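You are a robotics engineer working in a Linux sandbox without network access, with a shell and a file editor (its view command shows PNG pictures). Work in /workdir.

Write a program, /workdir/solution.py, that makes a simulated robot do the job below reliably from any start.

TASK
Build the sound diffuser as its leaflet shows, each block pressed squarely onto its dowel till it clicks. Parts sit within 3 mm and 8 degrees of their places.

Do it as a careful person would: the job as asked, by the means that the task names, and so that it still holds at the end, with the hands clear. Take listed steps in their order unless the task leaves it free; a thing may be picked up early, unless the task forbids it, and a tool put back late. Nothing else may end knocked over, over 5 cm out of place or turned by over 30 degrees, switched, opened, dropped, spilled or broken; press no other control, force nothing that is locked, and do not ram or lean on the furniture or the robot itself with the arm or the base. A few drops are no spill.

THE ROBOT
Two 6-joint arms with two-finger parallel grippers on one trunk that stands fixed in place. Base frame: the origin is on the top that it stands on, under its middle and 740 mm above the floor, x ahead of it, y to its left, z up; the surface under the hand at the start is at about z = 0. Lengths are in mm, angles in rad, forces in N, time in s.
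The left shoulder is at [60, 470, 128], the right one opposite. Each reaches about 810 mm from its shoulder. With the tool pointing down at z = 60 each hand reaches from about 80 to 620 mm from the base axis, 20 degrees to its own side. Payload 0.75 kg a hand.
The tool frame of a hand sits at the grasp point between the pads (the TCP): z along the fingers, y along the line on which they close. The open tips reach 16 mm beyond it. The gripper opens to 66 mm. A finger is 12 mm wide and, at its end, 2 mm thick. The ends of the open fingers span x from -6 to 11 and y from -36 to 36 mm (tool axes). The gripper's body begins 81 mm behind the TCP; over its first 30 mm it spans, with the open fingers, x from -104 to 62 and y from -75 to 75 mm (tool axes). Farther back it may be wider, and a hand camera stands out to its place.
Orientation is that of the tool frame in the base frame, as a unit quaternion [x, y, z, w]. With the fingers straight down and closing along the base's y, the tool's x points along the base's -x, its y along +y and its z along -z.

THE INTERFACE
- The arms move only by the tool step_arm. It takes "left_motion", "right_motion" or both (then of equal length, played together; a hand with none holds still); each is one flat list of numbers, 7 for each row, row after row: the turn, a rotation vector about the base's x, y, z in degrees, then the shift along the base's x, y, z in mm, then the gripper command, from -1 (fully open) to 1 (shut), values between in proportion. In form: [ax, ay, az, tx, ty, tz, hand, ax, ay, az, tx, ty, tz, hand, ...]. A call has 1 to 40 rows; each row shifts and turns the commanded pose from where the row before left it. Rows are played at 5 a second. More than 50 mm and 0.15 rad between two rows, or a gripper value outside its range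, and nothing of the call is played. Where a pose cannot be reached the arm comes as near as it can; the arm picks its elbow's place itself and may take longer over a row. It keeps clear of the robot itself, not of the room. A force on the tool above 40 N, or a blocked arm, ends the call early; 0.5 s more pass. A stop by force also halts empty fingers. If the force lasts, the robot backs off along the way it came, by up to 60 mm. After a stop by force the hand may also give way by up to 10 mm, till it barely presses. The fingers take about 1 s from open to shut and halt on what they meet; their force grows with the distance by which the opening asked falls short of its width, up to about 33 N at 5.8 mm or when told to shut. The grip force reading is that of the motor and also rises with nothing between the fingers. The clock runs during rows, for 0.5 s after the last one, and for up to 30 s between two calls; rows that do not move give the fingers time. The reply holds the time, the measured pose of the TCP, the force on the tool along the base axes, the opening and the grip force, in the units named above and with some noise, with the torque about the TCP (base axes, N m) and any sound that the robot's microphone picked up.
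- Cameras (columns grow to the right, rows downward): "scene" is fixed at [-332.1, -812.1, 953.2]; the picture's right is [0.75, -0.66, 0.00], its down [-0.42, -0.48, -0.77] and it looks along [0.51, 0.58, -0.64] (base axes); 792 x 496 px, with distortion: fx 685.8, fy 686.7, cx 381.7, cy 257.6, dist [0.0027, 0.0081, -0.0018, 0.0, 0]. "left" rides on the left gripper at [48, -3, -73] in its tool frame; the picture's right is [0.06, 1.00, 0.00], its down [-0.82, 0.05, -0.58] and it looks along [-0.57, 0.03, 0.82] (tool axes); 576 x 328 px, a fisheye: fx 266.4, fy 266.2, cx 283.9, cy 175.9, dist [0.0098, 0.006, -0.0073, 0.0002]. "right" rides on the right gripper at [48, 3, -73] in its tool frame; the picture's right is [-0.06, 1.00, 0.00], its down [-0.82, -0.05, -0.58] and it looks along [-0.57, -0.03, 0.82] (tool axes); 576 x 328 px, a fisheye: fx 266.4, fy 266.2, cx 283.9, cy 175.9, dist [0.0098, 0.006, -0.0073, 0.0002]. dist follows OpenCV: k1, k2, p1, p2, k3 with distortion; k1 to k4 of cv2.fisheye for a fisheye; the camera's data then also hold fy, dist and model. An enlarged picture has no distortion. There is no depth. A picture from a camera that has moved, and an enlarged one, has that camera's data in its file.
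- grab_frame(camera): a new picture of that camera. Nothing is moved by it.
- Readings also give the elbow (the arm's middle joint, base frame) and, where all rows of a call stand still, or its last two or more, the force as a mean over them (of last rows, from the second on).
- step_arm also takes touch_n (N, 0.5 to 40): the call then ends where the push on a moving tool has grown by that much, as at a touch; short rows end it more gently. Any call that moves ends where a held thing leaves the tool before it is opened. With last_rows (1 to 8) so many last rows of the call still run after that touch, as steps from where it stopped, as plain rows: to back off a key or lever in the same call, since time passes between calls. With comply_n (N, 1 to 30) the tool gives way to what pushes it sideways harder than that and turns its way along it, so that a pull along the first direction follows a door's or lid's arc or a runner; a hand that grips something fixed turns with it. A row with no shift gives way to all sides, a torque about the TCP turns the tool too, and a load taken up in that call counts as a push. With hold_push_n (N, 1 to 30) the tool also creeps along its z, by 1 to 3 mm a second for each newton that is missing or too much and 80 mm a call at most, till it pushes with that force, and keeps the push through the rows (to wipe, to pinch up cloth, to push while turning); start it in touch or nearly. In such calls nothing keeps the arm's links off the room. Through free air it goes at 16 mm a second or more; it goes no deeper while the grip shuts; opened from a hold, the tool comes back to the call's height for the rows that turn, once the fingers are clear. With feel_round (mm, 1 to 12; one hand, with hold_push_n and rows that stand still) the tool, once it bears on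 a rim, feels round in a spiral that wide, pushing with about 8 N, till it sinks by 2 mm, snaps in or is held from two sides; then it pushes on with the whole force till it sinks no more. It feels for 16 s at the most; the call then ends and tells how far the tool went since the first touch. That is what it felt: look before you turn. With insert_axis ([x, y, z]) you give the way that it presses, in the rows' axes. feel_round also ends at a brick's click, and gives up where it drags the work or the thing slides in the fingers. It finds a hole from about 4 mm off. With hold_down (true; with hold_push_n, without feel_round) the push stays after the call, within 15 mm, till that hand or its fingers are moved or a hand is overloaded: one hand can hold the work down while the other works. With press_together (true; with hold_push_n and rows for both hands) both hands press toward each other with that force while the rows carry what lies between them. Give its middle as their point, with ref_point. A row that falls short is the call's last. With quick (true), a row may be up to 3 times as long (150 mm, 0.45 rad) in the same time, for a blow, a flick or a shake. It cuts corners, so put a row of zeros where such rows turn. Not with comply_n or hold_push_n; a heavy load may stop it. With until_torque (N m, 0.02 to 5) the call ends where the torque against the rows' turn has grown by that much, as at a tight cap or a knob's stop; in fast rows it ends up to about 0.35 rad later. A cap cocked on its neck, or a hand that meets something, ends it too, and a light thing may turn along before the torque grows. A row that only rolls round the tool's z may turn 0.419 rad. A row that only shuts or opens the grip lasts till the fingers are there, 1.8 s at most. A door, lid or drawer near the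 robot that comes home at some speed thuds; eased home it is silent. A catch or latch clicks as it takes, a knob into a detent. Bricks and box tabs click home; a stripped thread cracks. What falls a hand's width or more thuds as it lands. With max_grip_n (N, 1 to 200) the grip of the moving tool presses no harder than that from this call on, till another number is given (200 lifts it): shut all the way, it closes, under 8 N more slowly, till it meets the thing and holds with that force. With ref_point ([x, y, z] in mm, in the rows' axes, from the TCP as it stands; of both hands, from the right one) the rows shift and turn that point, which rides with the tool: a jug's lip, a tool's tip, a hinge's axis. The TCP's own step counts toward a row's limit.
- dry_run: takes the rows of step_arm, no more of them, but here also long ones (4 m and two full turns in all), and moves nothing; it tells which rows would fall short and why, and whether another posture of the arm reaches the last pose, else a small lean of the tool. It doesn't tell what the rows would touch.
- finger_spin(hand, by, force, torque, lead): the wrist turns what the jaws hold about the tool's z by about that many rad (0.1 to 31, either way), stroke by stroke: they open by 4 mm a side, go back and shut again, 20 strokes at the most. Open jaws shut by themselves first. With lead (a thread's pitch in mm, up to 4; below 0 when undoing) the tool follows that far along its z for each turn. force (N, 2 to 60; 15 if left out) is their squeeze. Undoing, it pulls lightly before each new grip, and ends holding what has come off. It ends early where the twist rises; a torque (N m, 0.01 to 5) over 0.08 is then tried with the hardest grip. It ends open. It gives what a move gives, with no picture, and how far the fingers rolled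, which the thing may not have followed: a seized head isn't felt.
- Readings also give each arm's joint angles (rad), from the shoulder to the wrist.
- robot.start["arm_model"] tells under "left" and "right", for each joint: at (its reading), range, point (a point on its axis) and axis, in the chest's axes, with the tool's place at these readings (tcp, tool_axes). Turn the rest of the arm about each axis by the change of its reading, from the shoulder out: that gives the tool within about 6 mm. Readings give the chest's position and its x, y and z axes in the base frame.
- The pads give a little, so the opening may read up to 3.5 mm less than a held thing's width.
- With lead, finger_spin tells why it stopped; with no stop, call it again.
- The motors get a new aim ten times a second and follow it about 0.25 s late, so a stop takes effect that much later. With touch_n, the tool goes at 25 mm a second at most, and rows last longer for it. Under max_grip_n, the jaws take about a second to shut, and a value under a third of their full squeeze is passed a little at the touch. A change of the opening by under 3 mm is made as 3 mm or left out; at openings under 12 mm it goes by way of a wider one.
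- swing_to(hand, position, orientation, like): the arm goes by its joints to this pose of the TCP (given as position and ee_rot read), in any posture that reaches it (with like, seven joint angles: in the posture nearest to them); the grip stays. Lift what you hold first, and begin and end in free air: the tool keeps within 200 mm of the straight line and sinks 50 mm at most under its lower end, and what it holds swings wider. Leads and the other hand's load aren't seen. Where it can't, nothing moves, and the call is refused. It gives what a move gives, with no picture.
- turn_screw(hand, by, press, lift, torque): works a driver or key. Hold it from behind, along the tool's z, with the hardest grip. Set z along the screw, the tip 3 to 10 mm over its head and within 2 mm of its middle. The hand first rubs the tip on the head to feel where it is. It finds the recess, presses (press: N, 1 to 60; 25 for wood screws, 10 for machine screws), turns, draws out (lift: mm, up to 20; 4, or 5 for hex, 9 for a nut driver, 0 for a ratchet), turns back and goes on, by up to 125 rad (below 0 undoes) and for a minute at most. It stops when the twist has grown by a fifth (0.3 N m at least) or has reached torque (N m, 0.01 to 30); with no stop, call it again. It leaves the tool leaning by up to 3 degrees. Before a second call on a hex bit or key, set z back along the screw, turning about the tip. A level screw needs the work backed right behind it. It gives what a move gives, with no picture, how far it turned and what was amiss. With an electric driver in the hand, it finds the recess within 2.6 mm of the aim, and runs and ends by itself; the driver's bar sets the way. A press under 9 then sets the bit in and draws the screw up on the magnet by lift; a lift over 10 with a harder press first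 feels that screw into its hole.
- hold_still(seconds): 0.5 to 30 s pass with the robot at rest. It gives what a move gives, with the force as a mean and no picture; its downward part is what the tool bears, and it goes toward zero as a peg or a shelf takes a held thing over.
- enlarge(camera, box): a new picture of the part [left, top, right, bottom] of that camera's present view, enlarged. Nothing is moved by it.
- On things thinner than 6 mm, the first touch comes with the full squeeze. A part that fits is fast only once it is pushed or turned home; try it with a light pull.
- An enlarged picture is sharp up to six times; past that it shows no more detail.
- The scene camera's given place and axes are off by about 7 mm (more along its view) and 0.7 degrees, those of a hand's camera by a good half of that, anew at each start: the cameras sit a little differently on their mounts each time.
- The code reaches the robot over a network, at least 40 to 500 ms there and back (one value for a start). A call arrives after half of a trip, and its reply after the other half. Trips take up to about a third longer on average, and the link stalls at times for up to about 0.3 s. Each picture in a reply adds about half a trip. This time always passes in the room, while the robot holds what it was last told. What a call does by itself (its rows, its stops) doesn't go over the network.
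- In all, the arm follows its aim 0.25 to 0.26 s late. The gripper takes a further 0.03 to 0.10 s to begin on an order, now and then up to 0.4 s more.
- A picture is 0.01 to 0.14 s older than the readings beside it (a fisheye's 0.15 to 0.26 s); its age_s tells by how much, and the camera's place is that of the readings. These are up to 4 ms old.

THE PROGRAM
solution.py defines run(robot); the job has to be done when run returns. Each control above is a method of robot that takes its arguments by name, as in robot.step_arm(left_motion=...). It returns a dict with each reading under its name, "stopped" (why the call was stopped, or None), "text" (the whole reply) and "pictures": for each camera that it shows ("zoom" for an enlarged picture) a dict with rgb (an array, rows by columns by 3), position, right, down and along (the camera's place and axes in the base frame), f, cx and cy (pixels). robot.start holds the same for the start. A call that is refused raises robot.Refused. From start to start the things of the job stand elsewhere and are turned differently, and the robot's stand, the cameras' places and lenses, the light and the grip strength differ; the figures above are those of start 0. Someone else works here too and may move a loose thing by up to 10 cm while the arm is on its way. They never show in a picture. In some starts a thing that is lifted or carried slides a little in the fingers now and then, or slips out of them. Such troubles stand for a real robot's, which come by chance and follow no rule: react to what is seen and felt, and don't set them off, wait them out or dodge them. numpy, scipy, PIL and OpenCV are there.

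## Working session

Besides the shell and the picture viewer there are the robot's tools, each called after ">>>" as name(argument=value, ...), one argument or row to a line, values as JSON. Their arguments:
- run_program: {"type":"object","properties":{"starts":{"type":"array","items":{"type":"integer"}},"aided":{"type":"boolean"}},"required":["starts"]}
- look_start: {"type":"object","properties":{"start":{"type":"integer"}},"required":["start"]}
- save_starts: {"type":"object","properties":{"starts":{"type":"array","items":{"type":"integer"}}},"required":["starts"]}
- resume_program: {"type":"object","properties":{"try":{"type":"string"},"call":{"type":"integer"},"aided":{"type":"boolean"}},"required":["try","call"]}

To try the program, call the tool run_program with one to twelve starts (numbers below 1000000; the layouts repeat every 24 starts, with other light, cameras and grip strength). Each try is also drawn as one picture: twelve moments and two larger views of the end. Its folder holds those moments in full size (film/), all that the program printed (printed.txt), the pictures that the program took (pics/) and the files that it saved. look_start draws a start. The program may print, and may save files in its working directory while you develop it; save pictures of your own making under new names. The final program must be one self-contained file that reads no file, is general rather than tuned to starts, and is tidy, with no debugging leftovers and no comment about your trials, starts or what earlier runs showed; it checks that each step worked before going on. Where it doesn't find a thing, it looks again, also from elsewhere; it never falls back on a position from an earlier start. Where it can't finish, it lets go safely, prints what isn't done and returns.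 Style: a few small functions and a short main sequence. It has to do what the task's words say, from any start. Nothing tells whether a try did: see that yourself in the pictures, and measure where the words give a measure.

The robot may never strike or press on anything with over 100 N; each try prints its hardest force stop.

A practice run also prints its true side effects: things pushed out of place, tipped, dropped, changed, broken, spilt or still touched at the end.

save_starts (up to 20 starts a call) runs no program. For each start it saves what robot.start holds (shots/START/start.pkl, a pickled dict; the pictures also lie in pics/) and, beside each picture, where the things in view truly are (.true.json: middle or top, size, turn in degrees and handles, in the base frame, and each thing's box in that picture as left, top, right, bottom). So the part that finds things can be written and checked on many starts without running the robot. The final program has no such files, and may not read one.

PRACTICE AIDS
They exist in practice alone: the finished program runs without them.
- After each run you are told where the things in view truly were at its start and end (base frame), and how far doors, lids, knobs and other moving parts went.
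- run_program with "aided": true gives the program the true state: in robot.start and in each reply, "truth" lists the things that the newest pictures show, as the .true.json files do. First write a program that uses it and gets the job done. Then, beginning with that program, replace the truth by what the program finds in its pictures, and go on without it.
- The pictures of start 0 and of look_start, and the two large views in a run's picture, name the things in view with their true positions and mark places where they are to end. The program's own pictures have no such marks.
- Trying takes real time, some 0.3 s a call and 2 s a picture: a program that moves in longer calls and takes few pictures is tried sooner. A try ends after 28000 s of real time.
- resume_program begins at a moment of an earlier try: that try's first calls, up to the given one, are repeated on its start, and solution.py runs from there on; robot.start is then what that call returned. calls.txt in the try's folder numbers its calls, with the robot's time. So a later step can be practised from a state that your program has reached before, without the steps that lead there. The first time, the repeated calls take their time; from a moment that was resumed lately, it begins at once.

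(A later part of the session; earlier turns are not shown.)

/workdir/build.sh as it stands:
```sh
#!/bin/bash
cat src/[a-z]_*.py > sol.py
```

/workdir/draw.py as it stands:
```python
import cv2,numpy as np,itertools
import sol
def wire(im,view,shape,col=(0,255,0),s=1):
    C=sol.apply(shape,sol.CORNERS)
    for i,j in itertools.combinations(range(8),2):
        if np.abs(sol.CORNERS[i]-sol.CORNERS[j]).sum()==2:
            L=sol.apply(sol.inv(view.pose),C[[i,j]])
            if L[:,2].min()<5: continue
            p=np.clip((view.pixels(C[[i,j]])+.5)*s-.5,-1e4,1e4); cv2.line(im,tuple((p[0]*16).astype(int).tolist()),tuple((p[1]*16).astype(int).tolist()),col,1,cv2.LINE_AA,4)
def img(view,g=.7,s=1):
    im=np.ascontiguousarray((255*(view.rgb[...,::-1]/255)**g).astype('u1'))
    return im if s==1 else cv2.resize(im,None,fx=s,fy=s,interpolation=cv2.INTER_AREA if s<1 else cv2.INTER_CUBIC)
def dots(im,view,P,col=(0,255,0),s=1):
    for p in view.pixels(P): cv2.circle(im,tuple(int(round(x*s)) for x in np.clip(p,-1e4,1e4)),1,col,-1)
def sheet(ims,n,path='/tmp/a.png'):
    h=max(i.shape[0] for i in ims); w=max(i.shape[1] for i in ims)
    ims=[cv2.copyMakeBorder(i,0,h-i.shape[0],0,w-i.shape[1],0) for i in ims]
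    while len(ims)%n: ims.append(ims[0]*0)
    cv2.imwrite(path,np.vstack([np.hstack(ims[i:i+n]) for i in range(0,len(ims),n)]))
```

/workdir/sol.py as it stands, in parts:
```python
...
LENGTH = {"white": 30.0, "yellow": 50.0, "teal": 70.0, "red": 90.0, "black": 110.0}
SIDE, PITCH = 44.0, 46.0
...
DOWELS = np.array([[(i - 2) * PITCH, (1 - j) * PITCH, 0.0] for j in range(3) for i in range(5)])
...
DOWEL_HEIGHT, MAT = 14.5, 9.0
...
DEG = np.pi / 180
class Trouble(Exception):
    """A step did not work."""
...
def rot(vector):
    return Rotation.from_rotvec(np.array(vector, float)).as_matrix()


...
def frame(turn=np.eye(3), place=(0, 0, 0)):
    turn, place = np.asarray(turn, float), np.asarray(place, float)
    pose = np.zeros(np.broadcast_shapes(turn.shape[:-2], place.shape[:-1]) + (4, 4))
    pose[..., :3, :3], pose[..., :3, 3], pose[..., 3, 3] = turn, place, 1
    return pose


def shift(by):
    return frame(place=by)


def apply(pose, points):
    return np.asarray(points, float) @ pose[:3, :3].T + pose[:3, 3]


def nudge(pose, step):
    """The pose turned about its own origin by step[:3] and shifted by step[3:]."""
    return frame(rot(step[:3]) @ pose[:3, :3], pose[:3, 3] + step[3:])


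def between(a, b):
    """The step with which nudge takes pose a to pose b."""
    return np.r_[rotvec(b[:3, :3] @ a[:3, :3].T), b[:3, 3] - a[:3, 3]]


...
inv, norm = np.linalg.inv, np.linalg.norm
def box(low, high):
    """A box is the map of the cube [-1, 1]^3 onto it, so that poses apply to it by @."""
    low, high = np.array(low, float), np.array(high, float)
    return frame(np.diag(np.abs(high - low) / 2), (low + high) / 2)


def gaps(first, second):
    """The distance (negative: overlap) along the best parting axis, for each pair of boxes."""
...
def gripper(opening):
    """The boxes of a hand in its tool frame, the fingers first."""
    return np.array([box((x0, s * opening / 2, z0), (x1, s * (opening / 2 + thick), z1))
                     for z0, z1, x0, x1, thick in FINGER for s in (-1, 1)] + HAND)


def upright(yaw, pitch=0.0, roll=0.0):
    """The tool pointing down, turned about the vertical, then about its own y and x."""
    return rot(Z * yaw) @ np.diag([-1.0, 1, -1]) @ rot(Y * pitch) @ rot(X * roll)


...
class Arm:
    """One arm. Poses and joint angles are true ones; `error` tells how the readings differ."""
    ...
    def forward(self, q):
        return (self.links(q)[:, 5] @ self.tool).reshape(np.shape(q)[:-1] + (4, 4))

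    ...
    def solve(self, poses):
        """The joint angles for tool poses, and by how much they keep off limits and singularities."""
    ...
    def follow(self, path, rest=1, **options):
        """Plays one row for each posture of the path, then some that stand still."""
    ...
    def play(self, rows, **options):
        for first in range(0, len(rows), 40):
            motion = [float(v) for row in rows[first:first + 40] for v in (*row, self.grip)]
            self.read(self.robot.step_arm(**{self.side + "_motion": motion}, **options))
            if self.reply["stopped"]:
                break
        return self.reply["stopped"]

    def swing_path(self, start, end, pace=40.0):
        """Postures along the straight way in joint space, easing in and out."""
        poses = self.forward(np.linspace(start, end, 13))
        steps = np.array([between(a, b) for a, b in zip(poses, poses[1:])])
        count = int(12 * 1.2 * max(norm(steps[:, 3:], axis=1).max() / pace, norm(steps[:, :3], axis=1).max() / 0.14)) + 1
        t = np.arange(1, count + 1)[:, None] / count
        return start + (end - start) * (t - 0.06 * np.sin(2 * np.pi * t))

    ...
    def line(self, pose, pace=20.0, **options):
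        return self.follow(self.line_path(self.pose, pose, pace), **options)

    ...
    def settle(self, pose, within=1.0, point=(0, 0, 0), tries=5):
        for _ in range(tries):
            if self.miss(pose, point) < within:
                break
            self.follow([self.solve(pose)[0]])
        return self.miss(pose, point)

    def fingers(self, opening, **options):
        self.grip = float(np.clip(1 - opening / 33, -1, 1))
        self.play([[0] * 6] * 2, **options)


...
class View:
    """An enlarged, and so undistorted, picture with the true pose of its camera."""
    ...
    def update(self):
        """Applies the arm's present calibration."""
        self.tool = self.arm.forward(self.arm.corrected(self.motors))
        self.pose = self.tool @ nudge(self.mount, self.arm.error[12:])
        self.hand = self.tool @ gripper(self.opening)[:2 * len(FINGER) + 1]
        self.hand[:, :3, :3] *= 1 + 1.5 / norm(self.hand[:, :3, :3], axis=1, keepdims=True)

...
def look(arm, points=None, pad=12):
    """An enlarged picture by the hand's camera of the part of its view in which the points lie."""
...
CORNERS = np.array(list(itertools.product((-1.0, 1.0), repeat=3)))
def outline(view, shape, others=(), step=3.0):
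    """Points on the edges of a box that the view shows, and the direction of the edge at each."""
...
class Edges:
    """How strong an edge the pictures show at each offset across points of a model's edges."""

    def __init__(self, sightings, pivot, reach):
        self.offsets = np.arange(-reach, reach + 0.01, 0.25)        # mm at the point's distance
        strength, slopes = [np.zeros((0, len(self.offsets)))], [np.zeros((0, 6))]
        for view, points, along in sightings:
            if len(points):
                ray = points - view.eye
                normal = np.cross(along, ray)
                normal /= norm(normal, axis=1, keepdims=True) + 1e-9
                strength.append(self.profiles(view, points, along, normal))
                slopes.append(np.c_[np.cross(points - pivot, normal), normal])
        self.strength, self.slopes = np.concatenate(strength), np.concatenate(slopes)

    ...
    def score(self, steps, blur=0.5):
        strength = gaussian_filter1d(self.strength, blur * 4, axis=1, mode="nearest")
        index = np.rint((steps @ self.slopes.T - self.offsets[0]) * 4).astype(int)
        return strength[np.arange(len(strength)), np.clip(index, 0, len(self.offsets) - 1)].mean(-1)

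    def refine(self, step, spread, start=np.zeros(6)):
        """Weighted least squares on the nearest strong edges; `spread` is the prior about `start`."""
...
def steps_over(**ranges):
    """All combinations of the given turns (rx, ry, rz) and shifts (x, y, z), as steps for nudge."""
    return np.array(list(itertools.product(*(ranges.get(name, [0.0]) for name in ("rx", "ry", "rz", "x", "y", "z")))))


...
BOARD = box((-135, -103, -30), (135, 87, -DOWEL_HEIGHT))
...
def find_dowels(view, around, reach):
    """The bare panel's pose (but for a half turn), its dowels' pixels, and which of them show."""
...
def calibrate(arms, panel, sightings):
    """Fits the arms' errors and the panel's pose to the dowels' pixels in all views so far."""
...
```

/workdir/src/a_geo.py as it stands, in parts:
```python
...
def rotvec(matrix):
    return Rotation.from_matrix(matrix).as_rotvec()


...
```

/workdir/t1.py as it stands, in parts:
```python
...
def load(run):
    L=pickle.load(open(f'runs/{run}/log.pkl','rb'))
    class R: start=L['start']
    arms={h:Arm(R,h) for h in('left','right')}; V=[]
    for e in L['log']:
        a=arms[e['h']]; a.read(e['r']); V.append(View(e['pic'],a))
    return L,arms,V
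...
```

View /tmp/a.png

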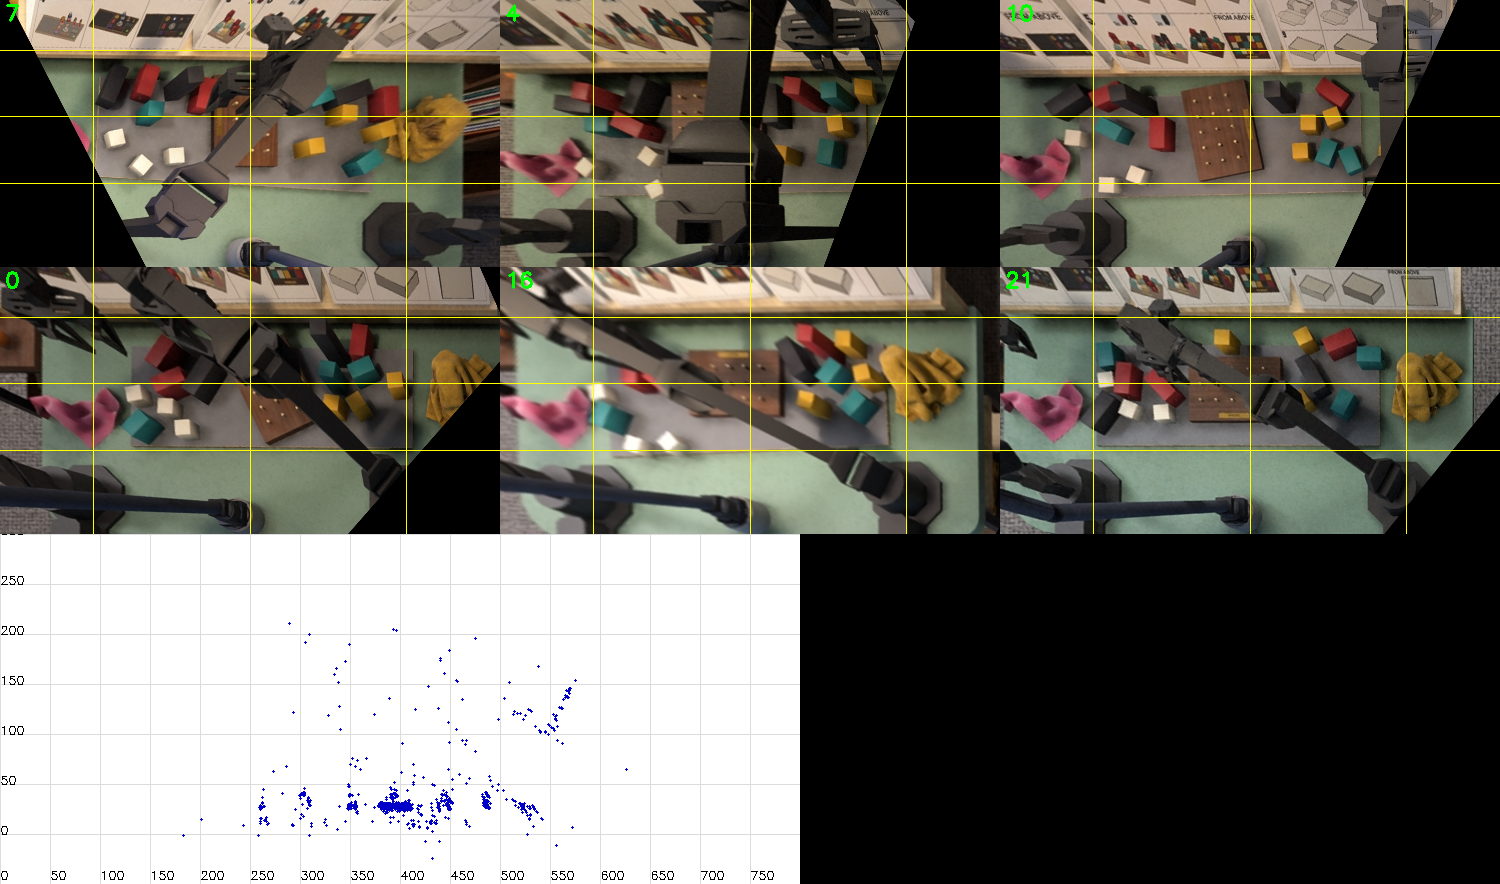

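```bash
cd /workdir
cat > src/f_world.py <<'E'

# ---------------------------------------------------------------- moving about

TRUNK = box((-90, -65, 0), (65, 65, 400))
SWEET = rot(Y * -8 * DEG) @ Z       # the direction, in tool axes, in which the camera sees past the fingers


def furniture(edge):
    """The leaflets and their shelf, given the frame of the shelf's front edge."""
    leaflets = shift((5, 0, 0)) @ frame(rot(Y * 20 * DEG)) @ box((0, -1200, 0), (200, 1200, 420))
    return [edge @ box((0, -1200, -22), (300, 1200, 0)), edge @ leaflets]


class Scene:
    """What is known of the things on the table."""

    def __init__(self, robot):
        self.robot = robot
        self.arms = [Arm(robot, "right"), Arm(robot, "left")]
        self.shelf = shift((485, 0, 90))
        self.panel = None
        self.blocks = None

    def obstacles(self, but=()):
        if self.blocks is None:
            return np.array([TRUNK, box((-200, -1000, -100), (900, 1000, 135)), *furniture(self.shelf)])


def body(arm, q, opening=None):
    """The boxes of the hand, of what it holds and of the forearm, for rows of joint angles."""
    links = arm.links(q)
    parts = gripper(arm.opening if opening is None else opening)
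    if arm.held is not None:
        parts = np.r_[parts, [arm.grasp @ arm.held.shape]]
    along = arm.point[4] - arm.point[2]
    axes = np.c_[along / 2, 36 * arm.axis[2], 30 * np.cross(along / norm(along), arm.axis[2])]
    forearm = links[:, 2] @ frame(axes, arm.point[2] + along / 2)
    return np.concatenate([(links[:, 5] @ arm.tool)[:, None] @ parts, forearm[:, None]], 1)


def clearance(boxes, obstacles, enough=30.0):
    """For each row of boxes, its least distance from the obstacles."""
    flat = boxes.reshape(-1, 4, 4)
    result = np.full(len(flat), float(enough))
    for obstacle in obstacles:
        local = inv(obstacle) @ flat
        rough = (np.abs(local[:, :3, 3]) - np.abs(local[:, :3, :3]).sum(-1) - 1) * norm(obstacle[:3, :3], axis=0)
        near = np.flatnonzero(rough.max(1) < result)
        if len(near):
            result[near] = np.minimum(result[near], gaps(flat[near], obstacle[None])[:, 0])
    return result.reshape(boxes.shape[:-2]).min(-1)


def travel(scene, arm, goal, margin=15.0):
    """Takes the arm through free air to the joint angles `goal`."""
    obstacles = scene.obstacles(but=[arm.held])

    def room(a, b):
        return clearance(body(arm, np.linspace(a, b, 25)), obstacles, margin)

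    def raised(q, by):
        pose = arm.forward(q)
        inward = (arm.point[0] - pose[:3, 3]) * (1, 1, 0)
        high, spare = arm.solve(shift(by * (Z + 0.6 * inward / norm(inward) - 0.3 * X)) @ pose)
        return [high] if spare > -0.05 else []

    start = arm.q
    need = min(margin, room(start, start)[0] - 2, room(goal, goal)[0] - 2)
    routes = [[start, *(raised(start, a) if a else []), *(raised(goal, b) if b else []), goal]
              for a, b in sorted(itertools.product((0, 40, 90, 150), repeat=2), key=sum)]
    for route in routes + [[start, *raised(start, 40), rest_posture(arm), *raised(goal, 40), goal]]:
        legs = list(zip(route, route[1:]))
        if all(room(a, b).min() >= need for a, b in legs):
            pace = 42.0 if arm.held is None else 32.0
            if arm.follow(np.concatenate([arm.swing_path(a, b, pace) for a, b in legs])):
                raise Trouble("the %s arm was stopped on its way" % arm.side)
            return
    raise Trouble("no free way for the %s arm" % arm.side)


def rest_posture(arm):
    return arm.solve(frame(upright(-0.4 * arm.sign), (270, 440 * arm.sign, 300)))[0]


def use(scene, arm):
    """Takes the other arm out of this one's way."""
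    for other in scene.arms:
        if other is not arm and np.abs(other.q - rest_posture(other)).max() > 0.1:
            travel(scene, other, rest_posture(other))


def vantages(scene, arm, eyes, target, yaws):
    """The free postures that put the camera at one of the eyes, facing the target, and which eye."""
    poses = []
    for eye, yaw in itertools.product(eyes, yaws):
        level = upright(yaw)
        turn = Rotation.align_vectors([target - eye], [level @ SWEET])[0].as_matrix() @ level
        poses.append(frame(turn, eye - turn @ arm.mount[:3, 3]))
    q, spare = arm.solve(np.array(poses))
    good = spare > 0
    good[good] = clearance(body(arm, q[good]), scene.obstacles(but=[arm.held])) > 15 if good.any() else []
    return q[good], np.repeat(np.arange(len(eyes)), len(yaws))[good]


def look_from(scene, arm, eye, target, points=None, yaws=(0, -0.4, 0.4, -0.8, 0.8)):
    """A picture of the target from the eye, or from as near to it as the arm can come."""
    eye, target = np.array(eye, float), np.array(target, float)
    home = np.array([200, 400 * arm.sign, 380])
    q, _ = vantages(scene, arm, [eye + (home - eye) * t for t in np.linspace(0, 1, 11)], target, yaws)
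    if not len(q):
        raise Trouble("no place to look from")
    travel(scene, arm, q[0])
    return look(arm, points)

E
cat > src/g_survey.py <<'E'

# ---------------------------------------------------------------- getting to know the table

def spread_out(q, count, first):
    """Some of the postures, as unlike as can be, in an order that keeps the ways short."""
    weighted, chosen = q * (2, 2, 1, 1.5, 2, 0.5), []
    distance = norm(weighted - weighted.mean(0), axis=1)
    for _ in range(min(count, len(q))):
        chosen.append(distance.argmax())
        new = norm(weighted - weighted[chosen[-1]], axis=1)
        distance = np.minimum(distance, new) if len(chosen) > 1 else new
    tour = [first]
    while chosen:
        chosen.sort(key=lambda i: np.abs(q[i] - tour[-1]).max())
        tour.append(q[chosen.pop(0)])
    return tour[1:]


def sight_dowels(scene, view, sightings):
    """Adds the view's dowels, if it shows them, to the calibration."""
    known = scene.panel is not None
    found = find_dowels(view, scene.panel[:3, 3] if known else (380, 0), 220 if known else 340)
    if found:
        panel, pixels, clear = found
        if known and panel[:3, 0] @ scene.panel[:3, 0] < 0:
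            panel, pixels, clear = panel @ frame(rot(Z * np.pi)), pixels[::-1], clear[::-1]
        sightings.append((view, pixels, clear))
        scene.panel, _ = calibrate(scene.arms, scene.panel if known else panel, sightings)
    return bool(found)


def learn_arm(scene, arm, sightings):
    """Looks at the bare panel from many sides, to learn how the arm's readings err."""
    for y in (-40, 90, -150):
        if scene.panel is None:
            target = (380, -y * arm.sign, MAT)
            sight_dowels(scene, look_from(scene, arm, (320, (60 - y) * arm.sign, 370), target), sightings)
    if scene.panel is None:
        raise Trouble("the panel is nowhere to be seen")
    middle = scene.panel[:3, 3]
    eyes = [middle + distance * rot(Z * around * DEG) @ rot(Y * lean * DEG) @ Z
            for distance in (250, 330) for lean in (12, 28, 42) for around in range(0, 360, 30)]
    q, _ = vantages(scene, arm, eyes, middle, np.arange(-3, 3, 0.5))
    for posture in spread_out(q, 8, arm.q):
        travel(scene, arm, posture)
        sight_dowels(scene, look(arm, apply(scene.panel, DOWELS * (1.3, 2.1, 1)), 20), sightings)
    if sum(view.arm is arm for view, _, _ in sightings) < 4:
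        raise Trouble("the %s camera does not show the dowels" % arm.side)


def overview(scene, arm):
    """Pictures of the arm's half of the table from several places."""
    views = []
    for x, y, to in ((230, 130, 120), (400, 170, 200), (400, 400, 350), (230, 450, 400), (150, 280, 280)):
        target = np.array([370 if x > 200 else 300, to * arm.sign, 30])
        views.append(look_from(scene, arm, (x, y * arm.sign, 380), target))
    return views

E
cat > dev.py <<'E'
"""Dev only: records replies for offline replay."""
import pickle,numpy as np,cv2,time
def pack(r):
    r=dict(r); r['pictures']={k:{**p,'rgb':cv2.imencode('.png',p['rgb'])[1].tobytes()} for k,p in r.get('pictures',{}).items()}; return r
def unpack(r):
    r=dict(r); r['pictures']={k:{**p,'rgb':cv2.imdecode(np.frombuffer(p['rgb'],'u1'),1)} for k,p in r['pictures'].items()}; return r
class Rec:
    def __init__(s,robot):
        s.robot=robot; s.start=robot.start; s.Refused=robot.Refused; s.f=open('log.pkl','wb'); s.n=0; s.put(('start',{},pack(robot.start)))
    def put(s,x): pickle.dump(x,s.f); s.f.flush()
    def __getattr__(s,name):
        def call(**k):
            r=getattr(s.robot,name)(**k); s.n+=1; s.put((name,k,pack(r))); s.last=r; return r
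        return call
def read(run):
    out=[]; f=open(f'/workdir/runs/{run}/log.pkl','rb')
    while True:
        try: out.append(pickle.load(f))
        except Exception: return out
class End(BaseException): pass
class Replay:
    Refused=type('Refused',(Exception,),{})
    def __init__(s,run,stop=None): s.L=read(run); s.start=unpack(s.L[0][2]); s.n=0; s.stop=stop or len(s.L)-1
    def __getattr__(s,name):
        def call(**k):
            if s.n>=s.stop: raise End('end')
            s.n+=1; n,kk,r=s.L[s.n]
            if n!=name: raise End(f'diverged at {s.n}: {name} vs {n}')
            s.last=unpack(r); return s.last
        return call
def views(run):
    """All hand views of a log, with the arms."""
    import sol
    R=Replay(run); sc=sol.Scene(R); V=[]; arms={a.side:a for a in sc.arms}
    for i,(n,k,r) in enumerate(R.L[1:],1):
        if n=='enlarge': v=sol.View(unpack(r)['pictures']['zoom'],arms.get(k['camera'])); v.call=i; V.append(v)
        elif 'left_position' in r:
            for h,a in arms.items():
                if h+'_motion' in k or n!='step_arm': a.read(r)
    return sc,V
E
./build.sh; cat > solution.py <<'E'
import sys; sys.path.insert(0,'/workdir')
from sol import *; import dev,pickle
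def run(robot):
    robot=dev.Rec(robot); sc=Scene(robot); S=[]
    for arm in sc.arms:
        use(sc,arm); learn_arm(sc,arm,S); overview(sc,arm)
    pickle.dump((sc.panel,[a.error for a in sc.arms]),open('cal.pkl','wb'))
    print(len(S),sc.panel[:3,3].round(1))
E
```

```text
(no output)
```

>>> run_program(
  starts=[4,1],
)

```text
start 4: the program ran to its end; ended at 144 s after 59 calls; force stops 0; side effects: none; picture: runs/008_start4/film.png
truly, at the start (base frame, mm): diffuser panel middle [420.0, 90.0, 23.0], turned 93.0 degrees; red diffuser block middle [431.0, 360.0, 54.0], turned -99.0 degrees; yellow diffuser block middle [466.0, -360.0, 30.0], turned 93.0 degrees; black diffuser block middle [425.0, 474.0, 31.0], turned 72.0 degrees; white diffuser block middle [183.0, 254.0, 24.0], turned 118.0 degrees; teal diffuser block middle [286.0, -260.0, 31.0], turned 165.0 degrees; white diffuser block middle [247.0, 464.0, 24.0], turned -41.0 degrees; black diffuser block middle [424.0, -99.0, 31.0], turned -7.0 degrees; teal diffuser block middle [367.0, 404.0, 31.0], turned 70.0 degrees; red diffuser block middle [441.0, -210.0, 54.0], turned -97.0 degrees; yellow diffuser block middle [363.0, -291.0, 34.0], turned -81.0 degrees; teal diffuser block middle [442.0, -290.0, 44.0], turned -86.0 degrees; white diffuser block middle [280.0, 277.0, 24.0], turned -125.0 degrees; yellow diffuser block middle [280.0, -133.0, 34.0], turned -96.0 degrees; black diffuser block middle [453.0, 297.0, 31.0], turned -7.0 degrees; red diffuser block middle [365.0, 314.0, 31.0], turned 48.0 degrees
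truly, at the end (base frame, mm): diffuser panel middle [420.0, 90.0, 23.0], turned 93.0 degrees; red diffuser block middle [431.0, 360.0, 54.0], turned -99.0 degrees; yellow diffuser block middle [466.0, -360.0, 30.0], turned 93.0 degrees; black diffuser block middle [425.0, 474.0, 31.0], turned 72.0 degrees; white diffuser block middle [183.0, 254.0, 24.0], turned 118.0 degrees; teal diffuser block middle [286.0, -260.0, 31.0], turned 165.0 degrees; white diffuser block middle [247.0, 464.0, 24.0], turned -41.0 degrees; black diffuser block middle [424.0, -99.0, 31.0], turned -7.0 degrees; teal diffuser block middle [367.0, 404.0, 31.0], turned 70.0 degrees; red diffuser block middle [441.0, -210.0, 54.0], turned -97.0 degrees; yellow diffuser block middle [363.0, -291.0, 34.0], turned -81.0 degrees; teal diffuser block middle [442.0, -290.0, 44.0], turned -86.0 degrees; white diffuser block middle [280.0, 277.0, 24.0], turned -125.0 degrees; yellow diffuser block middle [280.0, -133.0, 34.0], turned -96.0 degrees; black diffuser block middle [453.0, 297.0, 31.0], turned -7.0 degrees; red diffuser block middle [365.0, 314.0, 31.0], turned 48.0 degrees
17 [403.8  90.8  40.1]

start 1: the program ran to its end; ended at 136 s after 60 calls; force stops 0; side effects: none; picture: runs/008_start1/film.png
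truly, at the start (base frame, mm): diffuser panel middle [348.0, -138.0, 25.0], turned 176.0 degrees; red diffuser block middle [505.0, 224.0, 31.0], turned -27.0 degrees; yellow diffuser block middle [370.0, -409.0, 34.0], turned -75.0 degrees; black diffuser block middle [466.0, 326.0, 31.0], turned 119.0 degrees; white diffuser block middle [297.0, 144.0, 24.0], turned -94.0 degrees; teal diffuser block middle [398.0, -331.0, 31.0], turned 93.0 degrees; white diffuser block middle [378.0, 211.0, 24.0], turned -80.0 degrees; black diffuser block middle [510.0, -292.0, 31.0], turned 11.0 degrees; teal diffuser block middle [325.0, 304.0, 31.0], turned -119.0 degrees; red diffuser block middle [485.0, -372.0, 31.0], turned 90.0 degrees; yellow diffuser block middle [446.0, -442.0, 34.0], turned 179.0 degrees; teal diffuser block middle [315.0, -510.0, 29.0], turned -90.0 degrees; white diffuser block middle [223.0, 82.0, 24.0], turned -28.0 degrees; yellow diffuser block middle [315.0, -285.0, 34.0], turned -97.0 degrees; black diffuser block middle [481.0, 112.0, 31.0], turned 47.0 degrees; red diffuser block middle [455.0, 26.0, 31.0], turned -26.0 degrees
truly, at the end (base frame, mm): diffuser panel middle [348.0, -138.0, 25.0], turned 176.0 degrees; red diffuser block middle [505.0, 224.0, 31.0], turned -27.0 degrees; yellow diffuser block middle [370.0, -409.0, 34.0], turned -75.0 degrees; black diffuser block middle [466.0, 326.0, 31.0], turned 119.0 degrees; white diffuser block middle [297.0, 144.0, 24.0], turned -94.0 degrees; teal diffuser block middle [398.0, -331.0, 31.0], turned 93.0 degrees; white diffuser block middle [378.0, 211.0, 24.0], turned -80.0 degrees; black diffuser block middle [510.0, -292.0, 31.0], turned 11.0 degrees; teal diffuser block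 middle [325.0, 304.0, 31.0], turned -119.0 degrees; red diffuser block middle [485.0, -372.0, 31.0], turned 90.0 degrees; yellow diffuser block middle [446.0, -442.0, 34.0], turned 179.0 degrees; teal diffuser block middle [315.0, -510.0, 29.0], turned -90.0 degrees; white diffuser block middle [223.0, 82.0, 24.0], turned -28.0 degrees; yellow diffuser block middle [315.0, -285.0, 34.0], turned -97.0 degrees; black diffuser block middle [481.0, 112.0, 31.0], turned 47.0 degrees; red diffuser block middle [455.0, 26.0, 31.0], turned -26.0 degrees
16 [ 351.1 -141.2   38.8]
```

```bash
cd /workdir; cat >> dev.py <<'E'
def calibrated(run):
    sc,V=views(run); sc.panel,err=pickle.load(open(f'/workdir/runs/{run}/cal.pkl','rb'))
    for a,e in zip(sc.arms,err): a.error=e
    for v in V:
        if v.arm: v.update()
    return sc,V
E
python3 -c "
import dev; from sol import *; from draw import *
np.set_printoptions(suppress=True,linewidth=200,precision=2)
sc,V=dev.calibrated('008_start4')
for a in sc.arms: print(np.degrees(a.error[:6]),a.error[6:12]*1e3,np.degrees(a.error[12:15]),a.error[15:])
print(np.degrees(rotvec(sc.panel[:3,:3]@rot(-Z*93*DEG))))
ims=[]
for a in sc.arms:
  for v in [v for v in V if v.arm is a][-5:]:
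    im=img(v,s=.55); ims.append(im); print(v.f,v.eye)
sheet(ims,5)
"
```

```text
[-0.53 -0.24  0.34  1.73  1.85 -4.39] [-0.25 -1.18 -2.49 -1.05 -2.7   0.33] [ 0.54  0.09 -0.3 ] [ 2.9  -3.21  0.62]
[-0.74 -0.29  0.15  1.77  2.74  1.4 ] [-0.85  0.33 -3.31 -2.73  0.24  0.06] [-0.25  0.27 -0.12] [ 3.97  1.53 -4.31]
[ 0.13  0.88 -0.04]
345.3 [ 228.45 -138.1   375.42]
345.3 [ 377.87 -193.42  381.31]
345.3 [ 397.13 -407.02  380.69]
345.3 [ 223.42 -454.98  376.96]
345.3 [ 151.63 -286.51  374.63]
345.3 [224.87 132.53 376.61]
345.3 [374.39 190.68 387.62]
345.3 [396.59 401.91 386.12]
345.3 [224.88 449.95 384.34]
345.3 [147.62 283.63 378.29]
```

View /tmp/a.png

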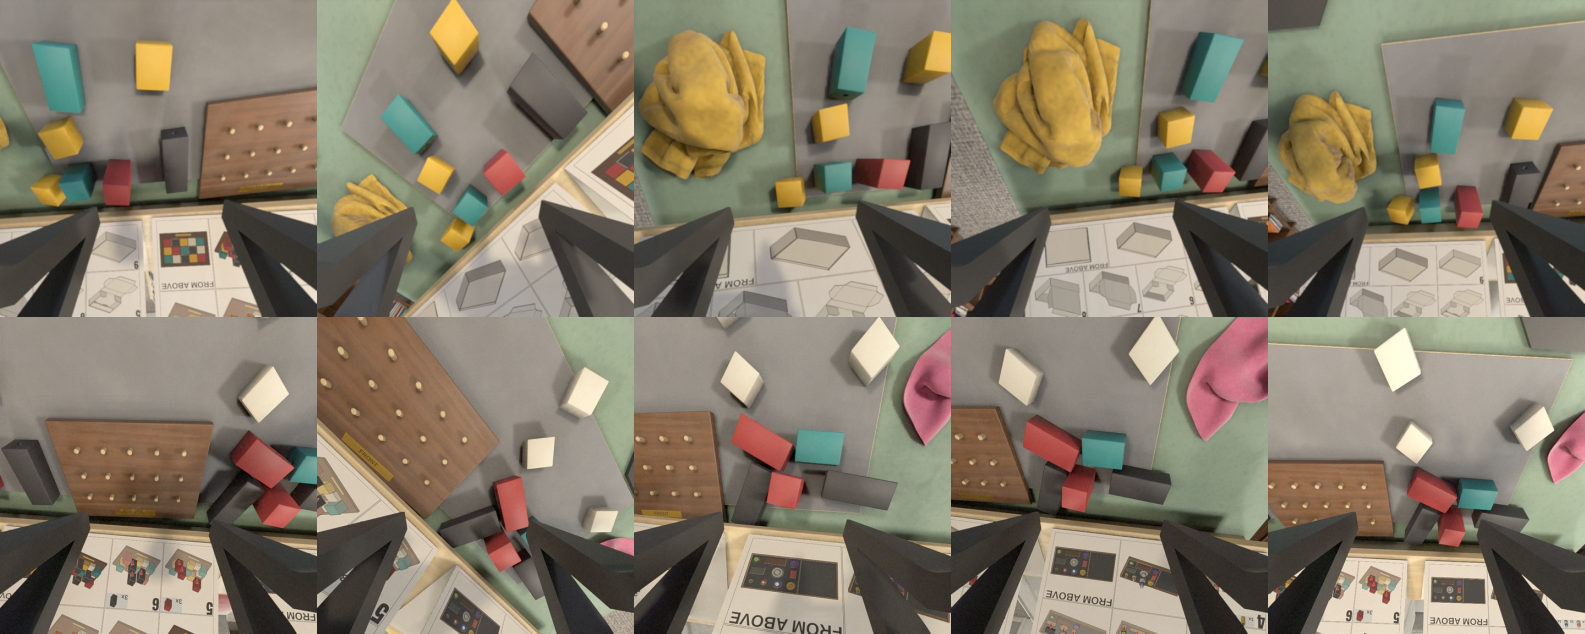

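```bash
cd /workdir; python3 - <<'E'
s=open('src/c_view.py').read()
s=s.replace("slopes.append(np.c_[np.cross(points - pivot, normal), normal])","slopes.append(np.c_[np.cross(points - pivot[:3, 3], normal) @ pivot[:3, :3], normal @ pivot[:3, :3]])")
s=s.replace('''    """How strong an edge the pictures show at each offset across points of a model's edges."""''','''    """How strong an edge the pictures show at each offset across points of a model's edges.

    Steps of the model are given in the axes of the frame `pivot`, and turn about its origin."""''')
s+='''
def fit_edges(sight, pose, axes, search, spread, reach):
    """Moves a model onto the edges in the pictures. `sight(pose)` lists (view, points, directions).

    Returns the pose and the share of the model's edge points that lie on an edge."""
    total = np.zeros(6)
    for first in (True, False):
        pivot = frame(axes, pose[:3, 3])
        edges = Edges(sight(pose), pivot, reach if first else 2.5)
        if len(edges.slopes) < 12:
            return pose, 0.0
        step = search[edges.score(search).argmax()] if first else np.zeros(6)
        step, weight = edges.refine(step, np.array(spread), step if first else np.zeros(6))
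        pose = pivot @ nudge(np.eye(4), step) @ inv(pivot) @ pose
    return pose, float(weight.mean())

'''
s=s.replace("    total = np.zeros(6)\n","")
open('src/c_view.py','w').write(s)
E
cat > src/e_blocks.py <<'E'

# ---------------------------------------------------------------- blocks

@dataclass(eq=False)
class Block:
    colour: str
    pose: np.ndarray            # at its middle, z along its length and, if `sure`, away from its hole
    sure: bool = False
    dowel: int = None

    @property
    def length(self):
        return LENGTH[self.colour]

    @property
    def shape(self):
        return frame(np.diag([SIDE, SIDE, self.length]) / 2)

    @property
    def solid(self):
        return self.pose @ self.shape

    @property
    def place(self):
        return self.pose[:3, 3]


def span(reach, step):
    return np.arange(-reach, reach + step / 2, step)


def fit_resting(block, views, others, reach=5.0):
    search = steps_over(x=span(reach, 1), y=span(reach, 1), rz=span(6, 2) * DEG)
    block.pose, quality = fit_edges(lambda pose: [(v, *outline(v, pose @ block.shape, others)) for v in views],
                                    block.pose, np.eye(3), search, [0.01, 0.01, 0.2, 20, 20, 1], reach + 4)
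    return quality


def fit_held(arm, view):
    """Measures how the block sits in the fingers."""
    search = steps_over(x=span(6, 1), y=span(1.5, 0.75), z=span(8, 1), ry=span(8, 1) * DEG)
    pose, quality = fit_edges(lambda pose: [(view, *outline(view, pose @ arm.held.shape, step=1.5))],
                              view.tool @ arm.grasp, view.tool[:3, :3], search, [0.01, 0.1, 0.01, 9, 1, 9], 12)
    arm.grasp = inv(view.tool) @ pose
    return quality

E
./build.sh; cat > solution.py <<'E'
import sys; sys.path.insert(0,'/workdir')
from sol import *; import dev,pickle,draw
np.set_printoptions(suppress=True,linewidth=200,precision=1)
def run(robot):
    robot=dev.Rec(robot); sc=Scene(robot); S=[]; ims=[]
    arm=sc.arms[1]; use(sc,arm); learn_arm(sc,arm,S)
    pickle.dump((sc.panel,[a.error for a in sc.arms]),open('cal.pkl','wb'))
    sc.obstacles=lambda but=(): np.array([TRUNK,box((-200,-1000,-100),(900,1000,62)),box((380,150,0),(520,340,120))])
    def say(tag):
        r=arm.reply; extra=[l for l in r['text'].split('\n') if not l.startswith(('left_','right_','chest','time','left joints'))]
        hole=apply(inv(sc.panel),apply(arm.pose@arm.grasp,[0,0,-b.length/2]))-DOWELS[d]
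        print(robot.n,tag,'hole',hole,'F',arm.force,'gap',arm.opening,r['left_grasp_force'],r['stopped'],extra)
    whites=sorted([t for t in robot.start['truth'] if 'white' in t['name']],key=lambda t:t['centre'][1])
    for t,d,off in zip(whites,(11,5,13),((0,0),(2.5,0),(0,4))):
        b=Block('white',frame(rot(Z*t['yaw']*DEG),t['centre']),True)
        v=look_from(sc,arm,b.place+(-60,0,200),b.place,apply(b.solid,CORNERS*1.6))
        print('fit',fit_resting(b,[v],[],10),b.place-t['centre'])
        im=draw.img(v); draw.wire(im,v,b.solid); ims.append(im)
        yaw=(np.arctan2(b.pose[1,0],b.pose[0,0])+np.pi/4)%(np.pi/2)-np.pi/4
        G=frame(upright(yaw),b.place+Z*(15+16-18))
        travel(sc,arm,arm.solve(shift(Z*50)@G)[0]); arm.settle(shift(Z*50)@G); arm.line(G,15); print('settle',arm.settle(G))
        arm.grasp=inv(arm.pose)@b.pose; arm.fingers(0); arm.held=b; say('grip')
        arm.line(shift(Z*90)@G)
        arm.grasp[1,3]=0; g0=arm.grasp.copy()
        v=look(arm,apply(v.tool*0+arm.pose@arm.grasp@b.shape,CORNERS*1.2)); print('held',fit_held(arm,v),between(g0,arm.grasp)*[57,57,57,1,1,1])
        im=draw.img(v); draw.wire(im,v,v.tool@arm.grasp@b.shape); ims.append(im)
        seat=sc.panel@shift(DOWELS[d]+Z*(15-DOWEL_HEIGHT)+[*off,0])
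        Ts=[seat@frame(rot(Z*k*np.pi/2))@inv(arm.grasp) for k in range(4)]
        T=max(Ts,key=lambda T:-T[0,0]); hole=apply(arm.grasp,[0,0,-15])
        travel(sc,arm,arm.solve(shift(Z*60)@T)[0]); arm.line(shift(Z*20)@T,15); print('settle',arm.settle(shift(Z*20)@T,.5,hole,8)); say('above')
        v=look(arm); im=draw.img(v); draw.wire(im,v,v.tool@arm.grasp@b.shape); draw.dots(im,v,apply(sc.panel,DOWELS)); draw.wire(im,v,sc.panel@BOARD); ims.append(im)
        for i in range(13):
            arm.follow([arm.solve(shift(Z*-3)@arm.pose)[0]]) if i==0 else arm.play([[0,0,0,0,0,-3],[0]*6])
            say('down')
            if arm.reply['stopped'] or 'click' in arm.reply['text']: break
        arm.fingers(60); arm.held=None; say('open'); arm.line(shift(Z*70)@arm.pose); arm.fingers(66)
        v=look(arm); b.pose=seat@shift([-off[0],-off[1],0]); im=draw.img(v); draw.wire(im,v,b.solid); ims.append(im); draw.sheet([cv2.resize(i,(400,400),interpolation=cv2.INTER_AREA) for i in ims],4,'s.png')
E
```

```text
(no output)
```

>>> run_program(
  starts=[7],
  aided=true,
)

```text
start 7: the program crashed; ended at 70 s after 36 calls; force stops 0; side effects: dif block3 is still touched; picture: runs/009_start7/film.png
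truly, at the start (base frame, mm): diffuser panel middle [397.0, 11.0, 25.0], turned -180.0 degrees; red diffuser block middle [499.0, 315.0, 31.0], turned -14.0 degrees; yellow diffuser block middle [410.0, -264.0, 34.0], turned -93.0 degrees; black diffuser block middle [489.0, 413.0, 31.0], turned 77.0 degrees; white diffuser block middle [288.0, 224.0, 24.0], turned 95.0 degrees; teal diffuser block middle [460.0, -187.0, 31.0], turned -79.0 degrees; white diffuser block middle [338.0, 400.0, 24.0], turned 103.0 degrees; black diffuser block middle [472.0, -282.0, 31.0], turned -79.0 degrees; teal diffuser block middle [405.0, 308.0, 44.0], turned -96.0 degrees; red diffuser block middle [446.0, -393.0, 31.0], turned -102.0 degrees; yellow diffuser block middle [364.0, -375.0, 34.0], turned 107.0 degrees; teal diffuser block middle [271.0, -331.0, 31.0], turned -46.0 degrees; white diffuser block middle [259.0, 324.0, 24.0], turned -130.0 degrees; yellow diffuser block middle [313.0, -168.0, 34.0], turned -172.0 degrees; black diffuser block middle [481.0, 224.0, 64.0], turned -84.0 degrees; red diffuser block middle [463.0, 149.0, 31.0], turned 167.0 degrees
truly, at the end (base frame, mm): diffuser panel middle [397.0, 11.0, 25.0], turned -180.0 degrees; red diffuser block middle [499.0, 315.0, 31.0], turned -14.0 degrees; yellow diffuser block middle [410.0, -264.0, 34.0], turned -93.0 degrees; black diffuser block middle [489.0, 413.0, 31.0], turned 77.0 degrees; white diffuser block middle [352.0, -27.0, 111.0], turned 90.0 degrees; teal diffuser block middle [460.0, -187.0, 31.0], turned -58.0 degrees; white diffuser block middle [338.0, 400.0, 24.0], turned 103.0 degrees; black diffuser block middle [472.0, -282.0, 31.0], turned -80.0 degrees; teal diffuser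 block middle [405.0, 308.0, 44.0], turned -96.0 degrees; red diffuser block middle [446.0, -393.0, 31.0], turned -103.0 degrees; yellow diffuser block middle [364.0, -375.0, 34.0], turned 107.0 degrees; teal diffuser block middle [271.0, -331.0, 31.0], turned -47.0 degrees; white diffuser block middle [259.0, 324.0, 24.0], turned -130.0 degrees; yellow diffuser block middle [313.0, -168.0, 34.0], turned -172.0 degrees; black diffuser block middle [481.0, 224.0, 64.0], turned -84.0 degrees; red diffuser block middle [463.0, 149.0, 31.0], turned 167.0 degrees
fit 0.7241780548649048 [-8.4 -1.  -1. ]
settle 0.5961856414657802
33 grip hole [-61.5 268.7 -31.8] F [ 2.8 -3.8  0. ] gap 43.2 32.8 None []
held 0.6330605035008405 [-0.3  0.2  0.2 -0.6 -0.6  0.4]
Traceback (most recent call last):
  File "solution.py", line 30, in run
    travel(sc,arm,arm.solve(shift(Z*60)@T)[0]); arm.line(shift(Z*20)@T,15); print('settle',arm.settle(shift(Z*20)@T,.5,hole,8)); say('above')
                                                ~~~~~~~~^^^^^^^^^^^^^^^^^^
  File "/workdir/sol.py", line 249, in line
    return self.follow(self.line_path(self.pose, pose, pace), **options)
                       ~~~~~~~~~~~~~~^^^^^^^^^^^^^^^^^^^^^^^
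  File "/workdir/sol.py", line 245, in line_path
    raise Trouble("the arm cannot reach that far")
sol.Trouble: the arm cannot reach that far
```

```bash
cd /workdir; d=$(ls -d runs/* | tail -1); cat $d/printed.txt | cut -c1-220; cp $d/s.png /tmp/a.png
```

```text
fit 0.7241780548649048 [-8.4 -1.  -1. ]
settle 0.5961856414657802
33 grip hole [-61.5 268.7 -31.8] F [ 2.8 -3.8  0. ] gap 43.2 32.8 None []
held 0.6330605035008405 [-0.3  0.2  0.2 -0.6 -0.6  0.4]
Traceback (most recent call last):
  File "solution.py", line 30, in run
    travel(sc,arm,arm.solve(shift(Z*60)@T)[0]); arm.line(shift(Z*20)@T,15); print('settle',arm.settle(shift(Z*20)@T,.5,hole,8)); say('above')
                                                ~~~~~~~~^^^^^^^^^^^^^^^^^^
  File "/workdir/sol.py", line 249, in line
    return self.follow(self.line_path(self.pose, pose, pace), **options)
                       ~~~~~~~~~~~~~~^^^^^^^^^^^^^^^^^^^^^^^
  File "/workdir/sol.py", line 245, in line_path
    raise Trouble("the arm cannot reach that far")
sol.Trouble: the arm cannot reach that farcp: cannot stat 'runs/009_start7/s.png': No such file or directory
```

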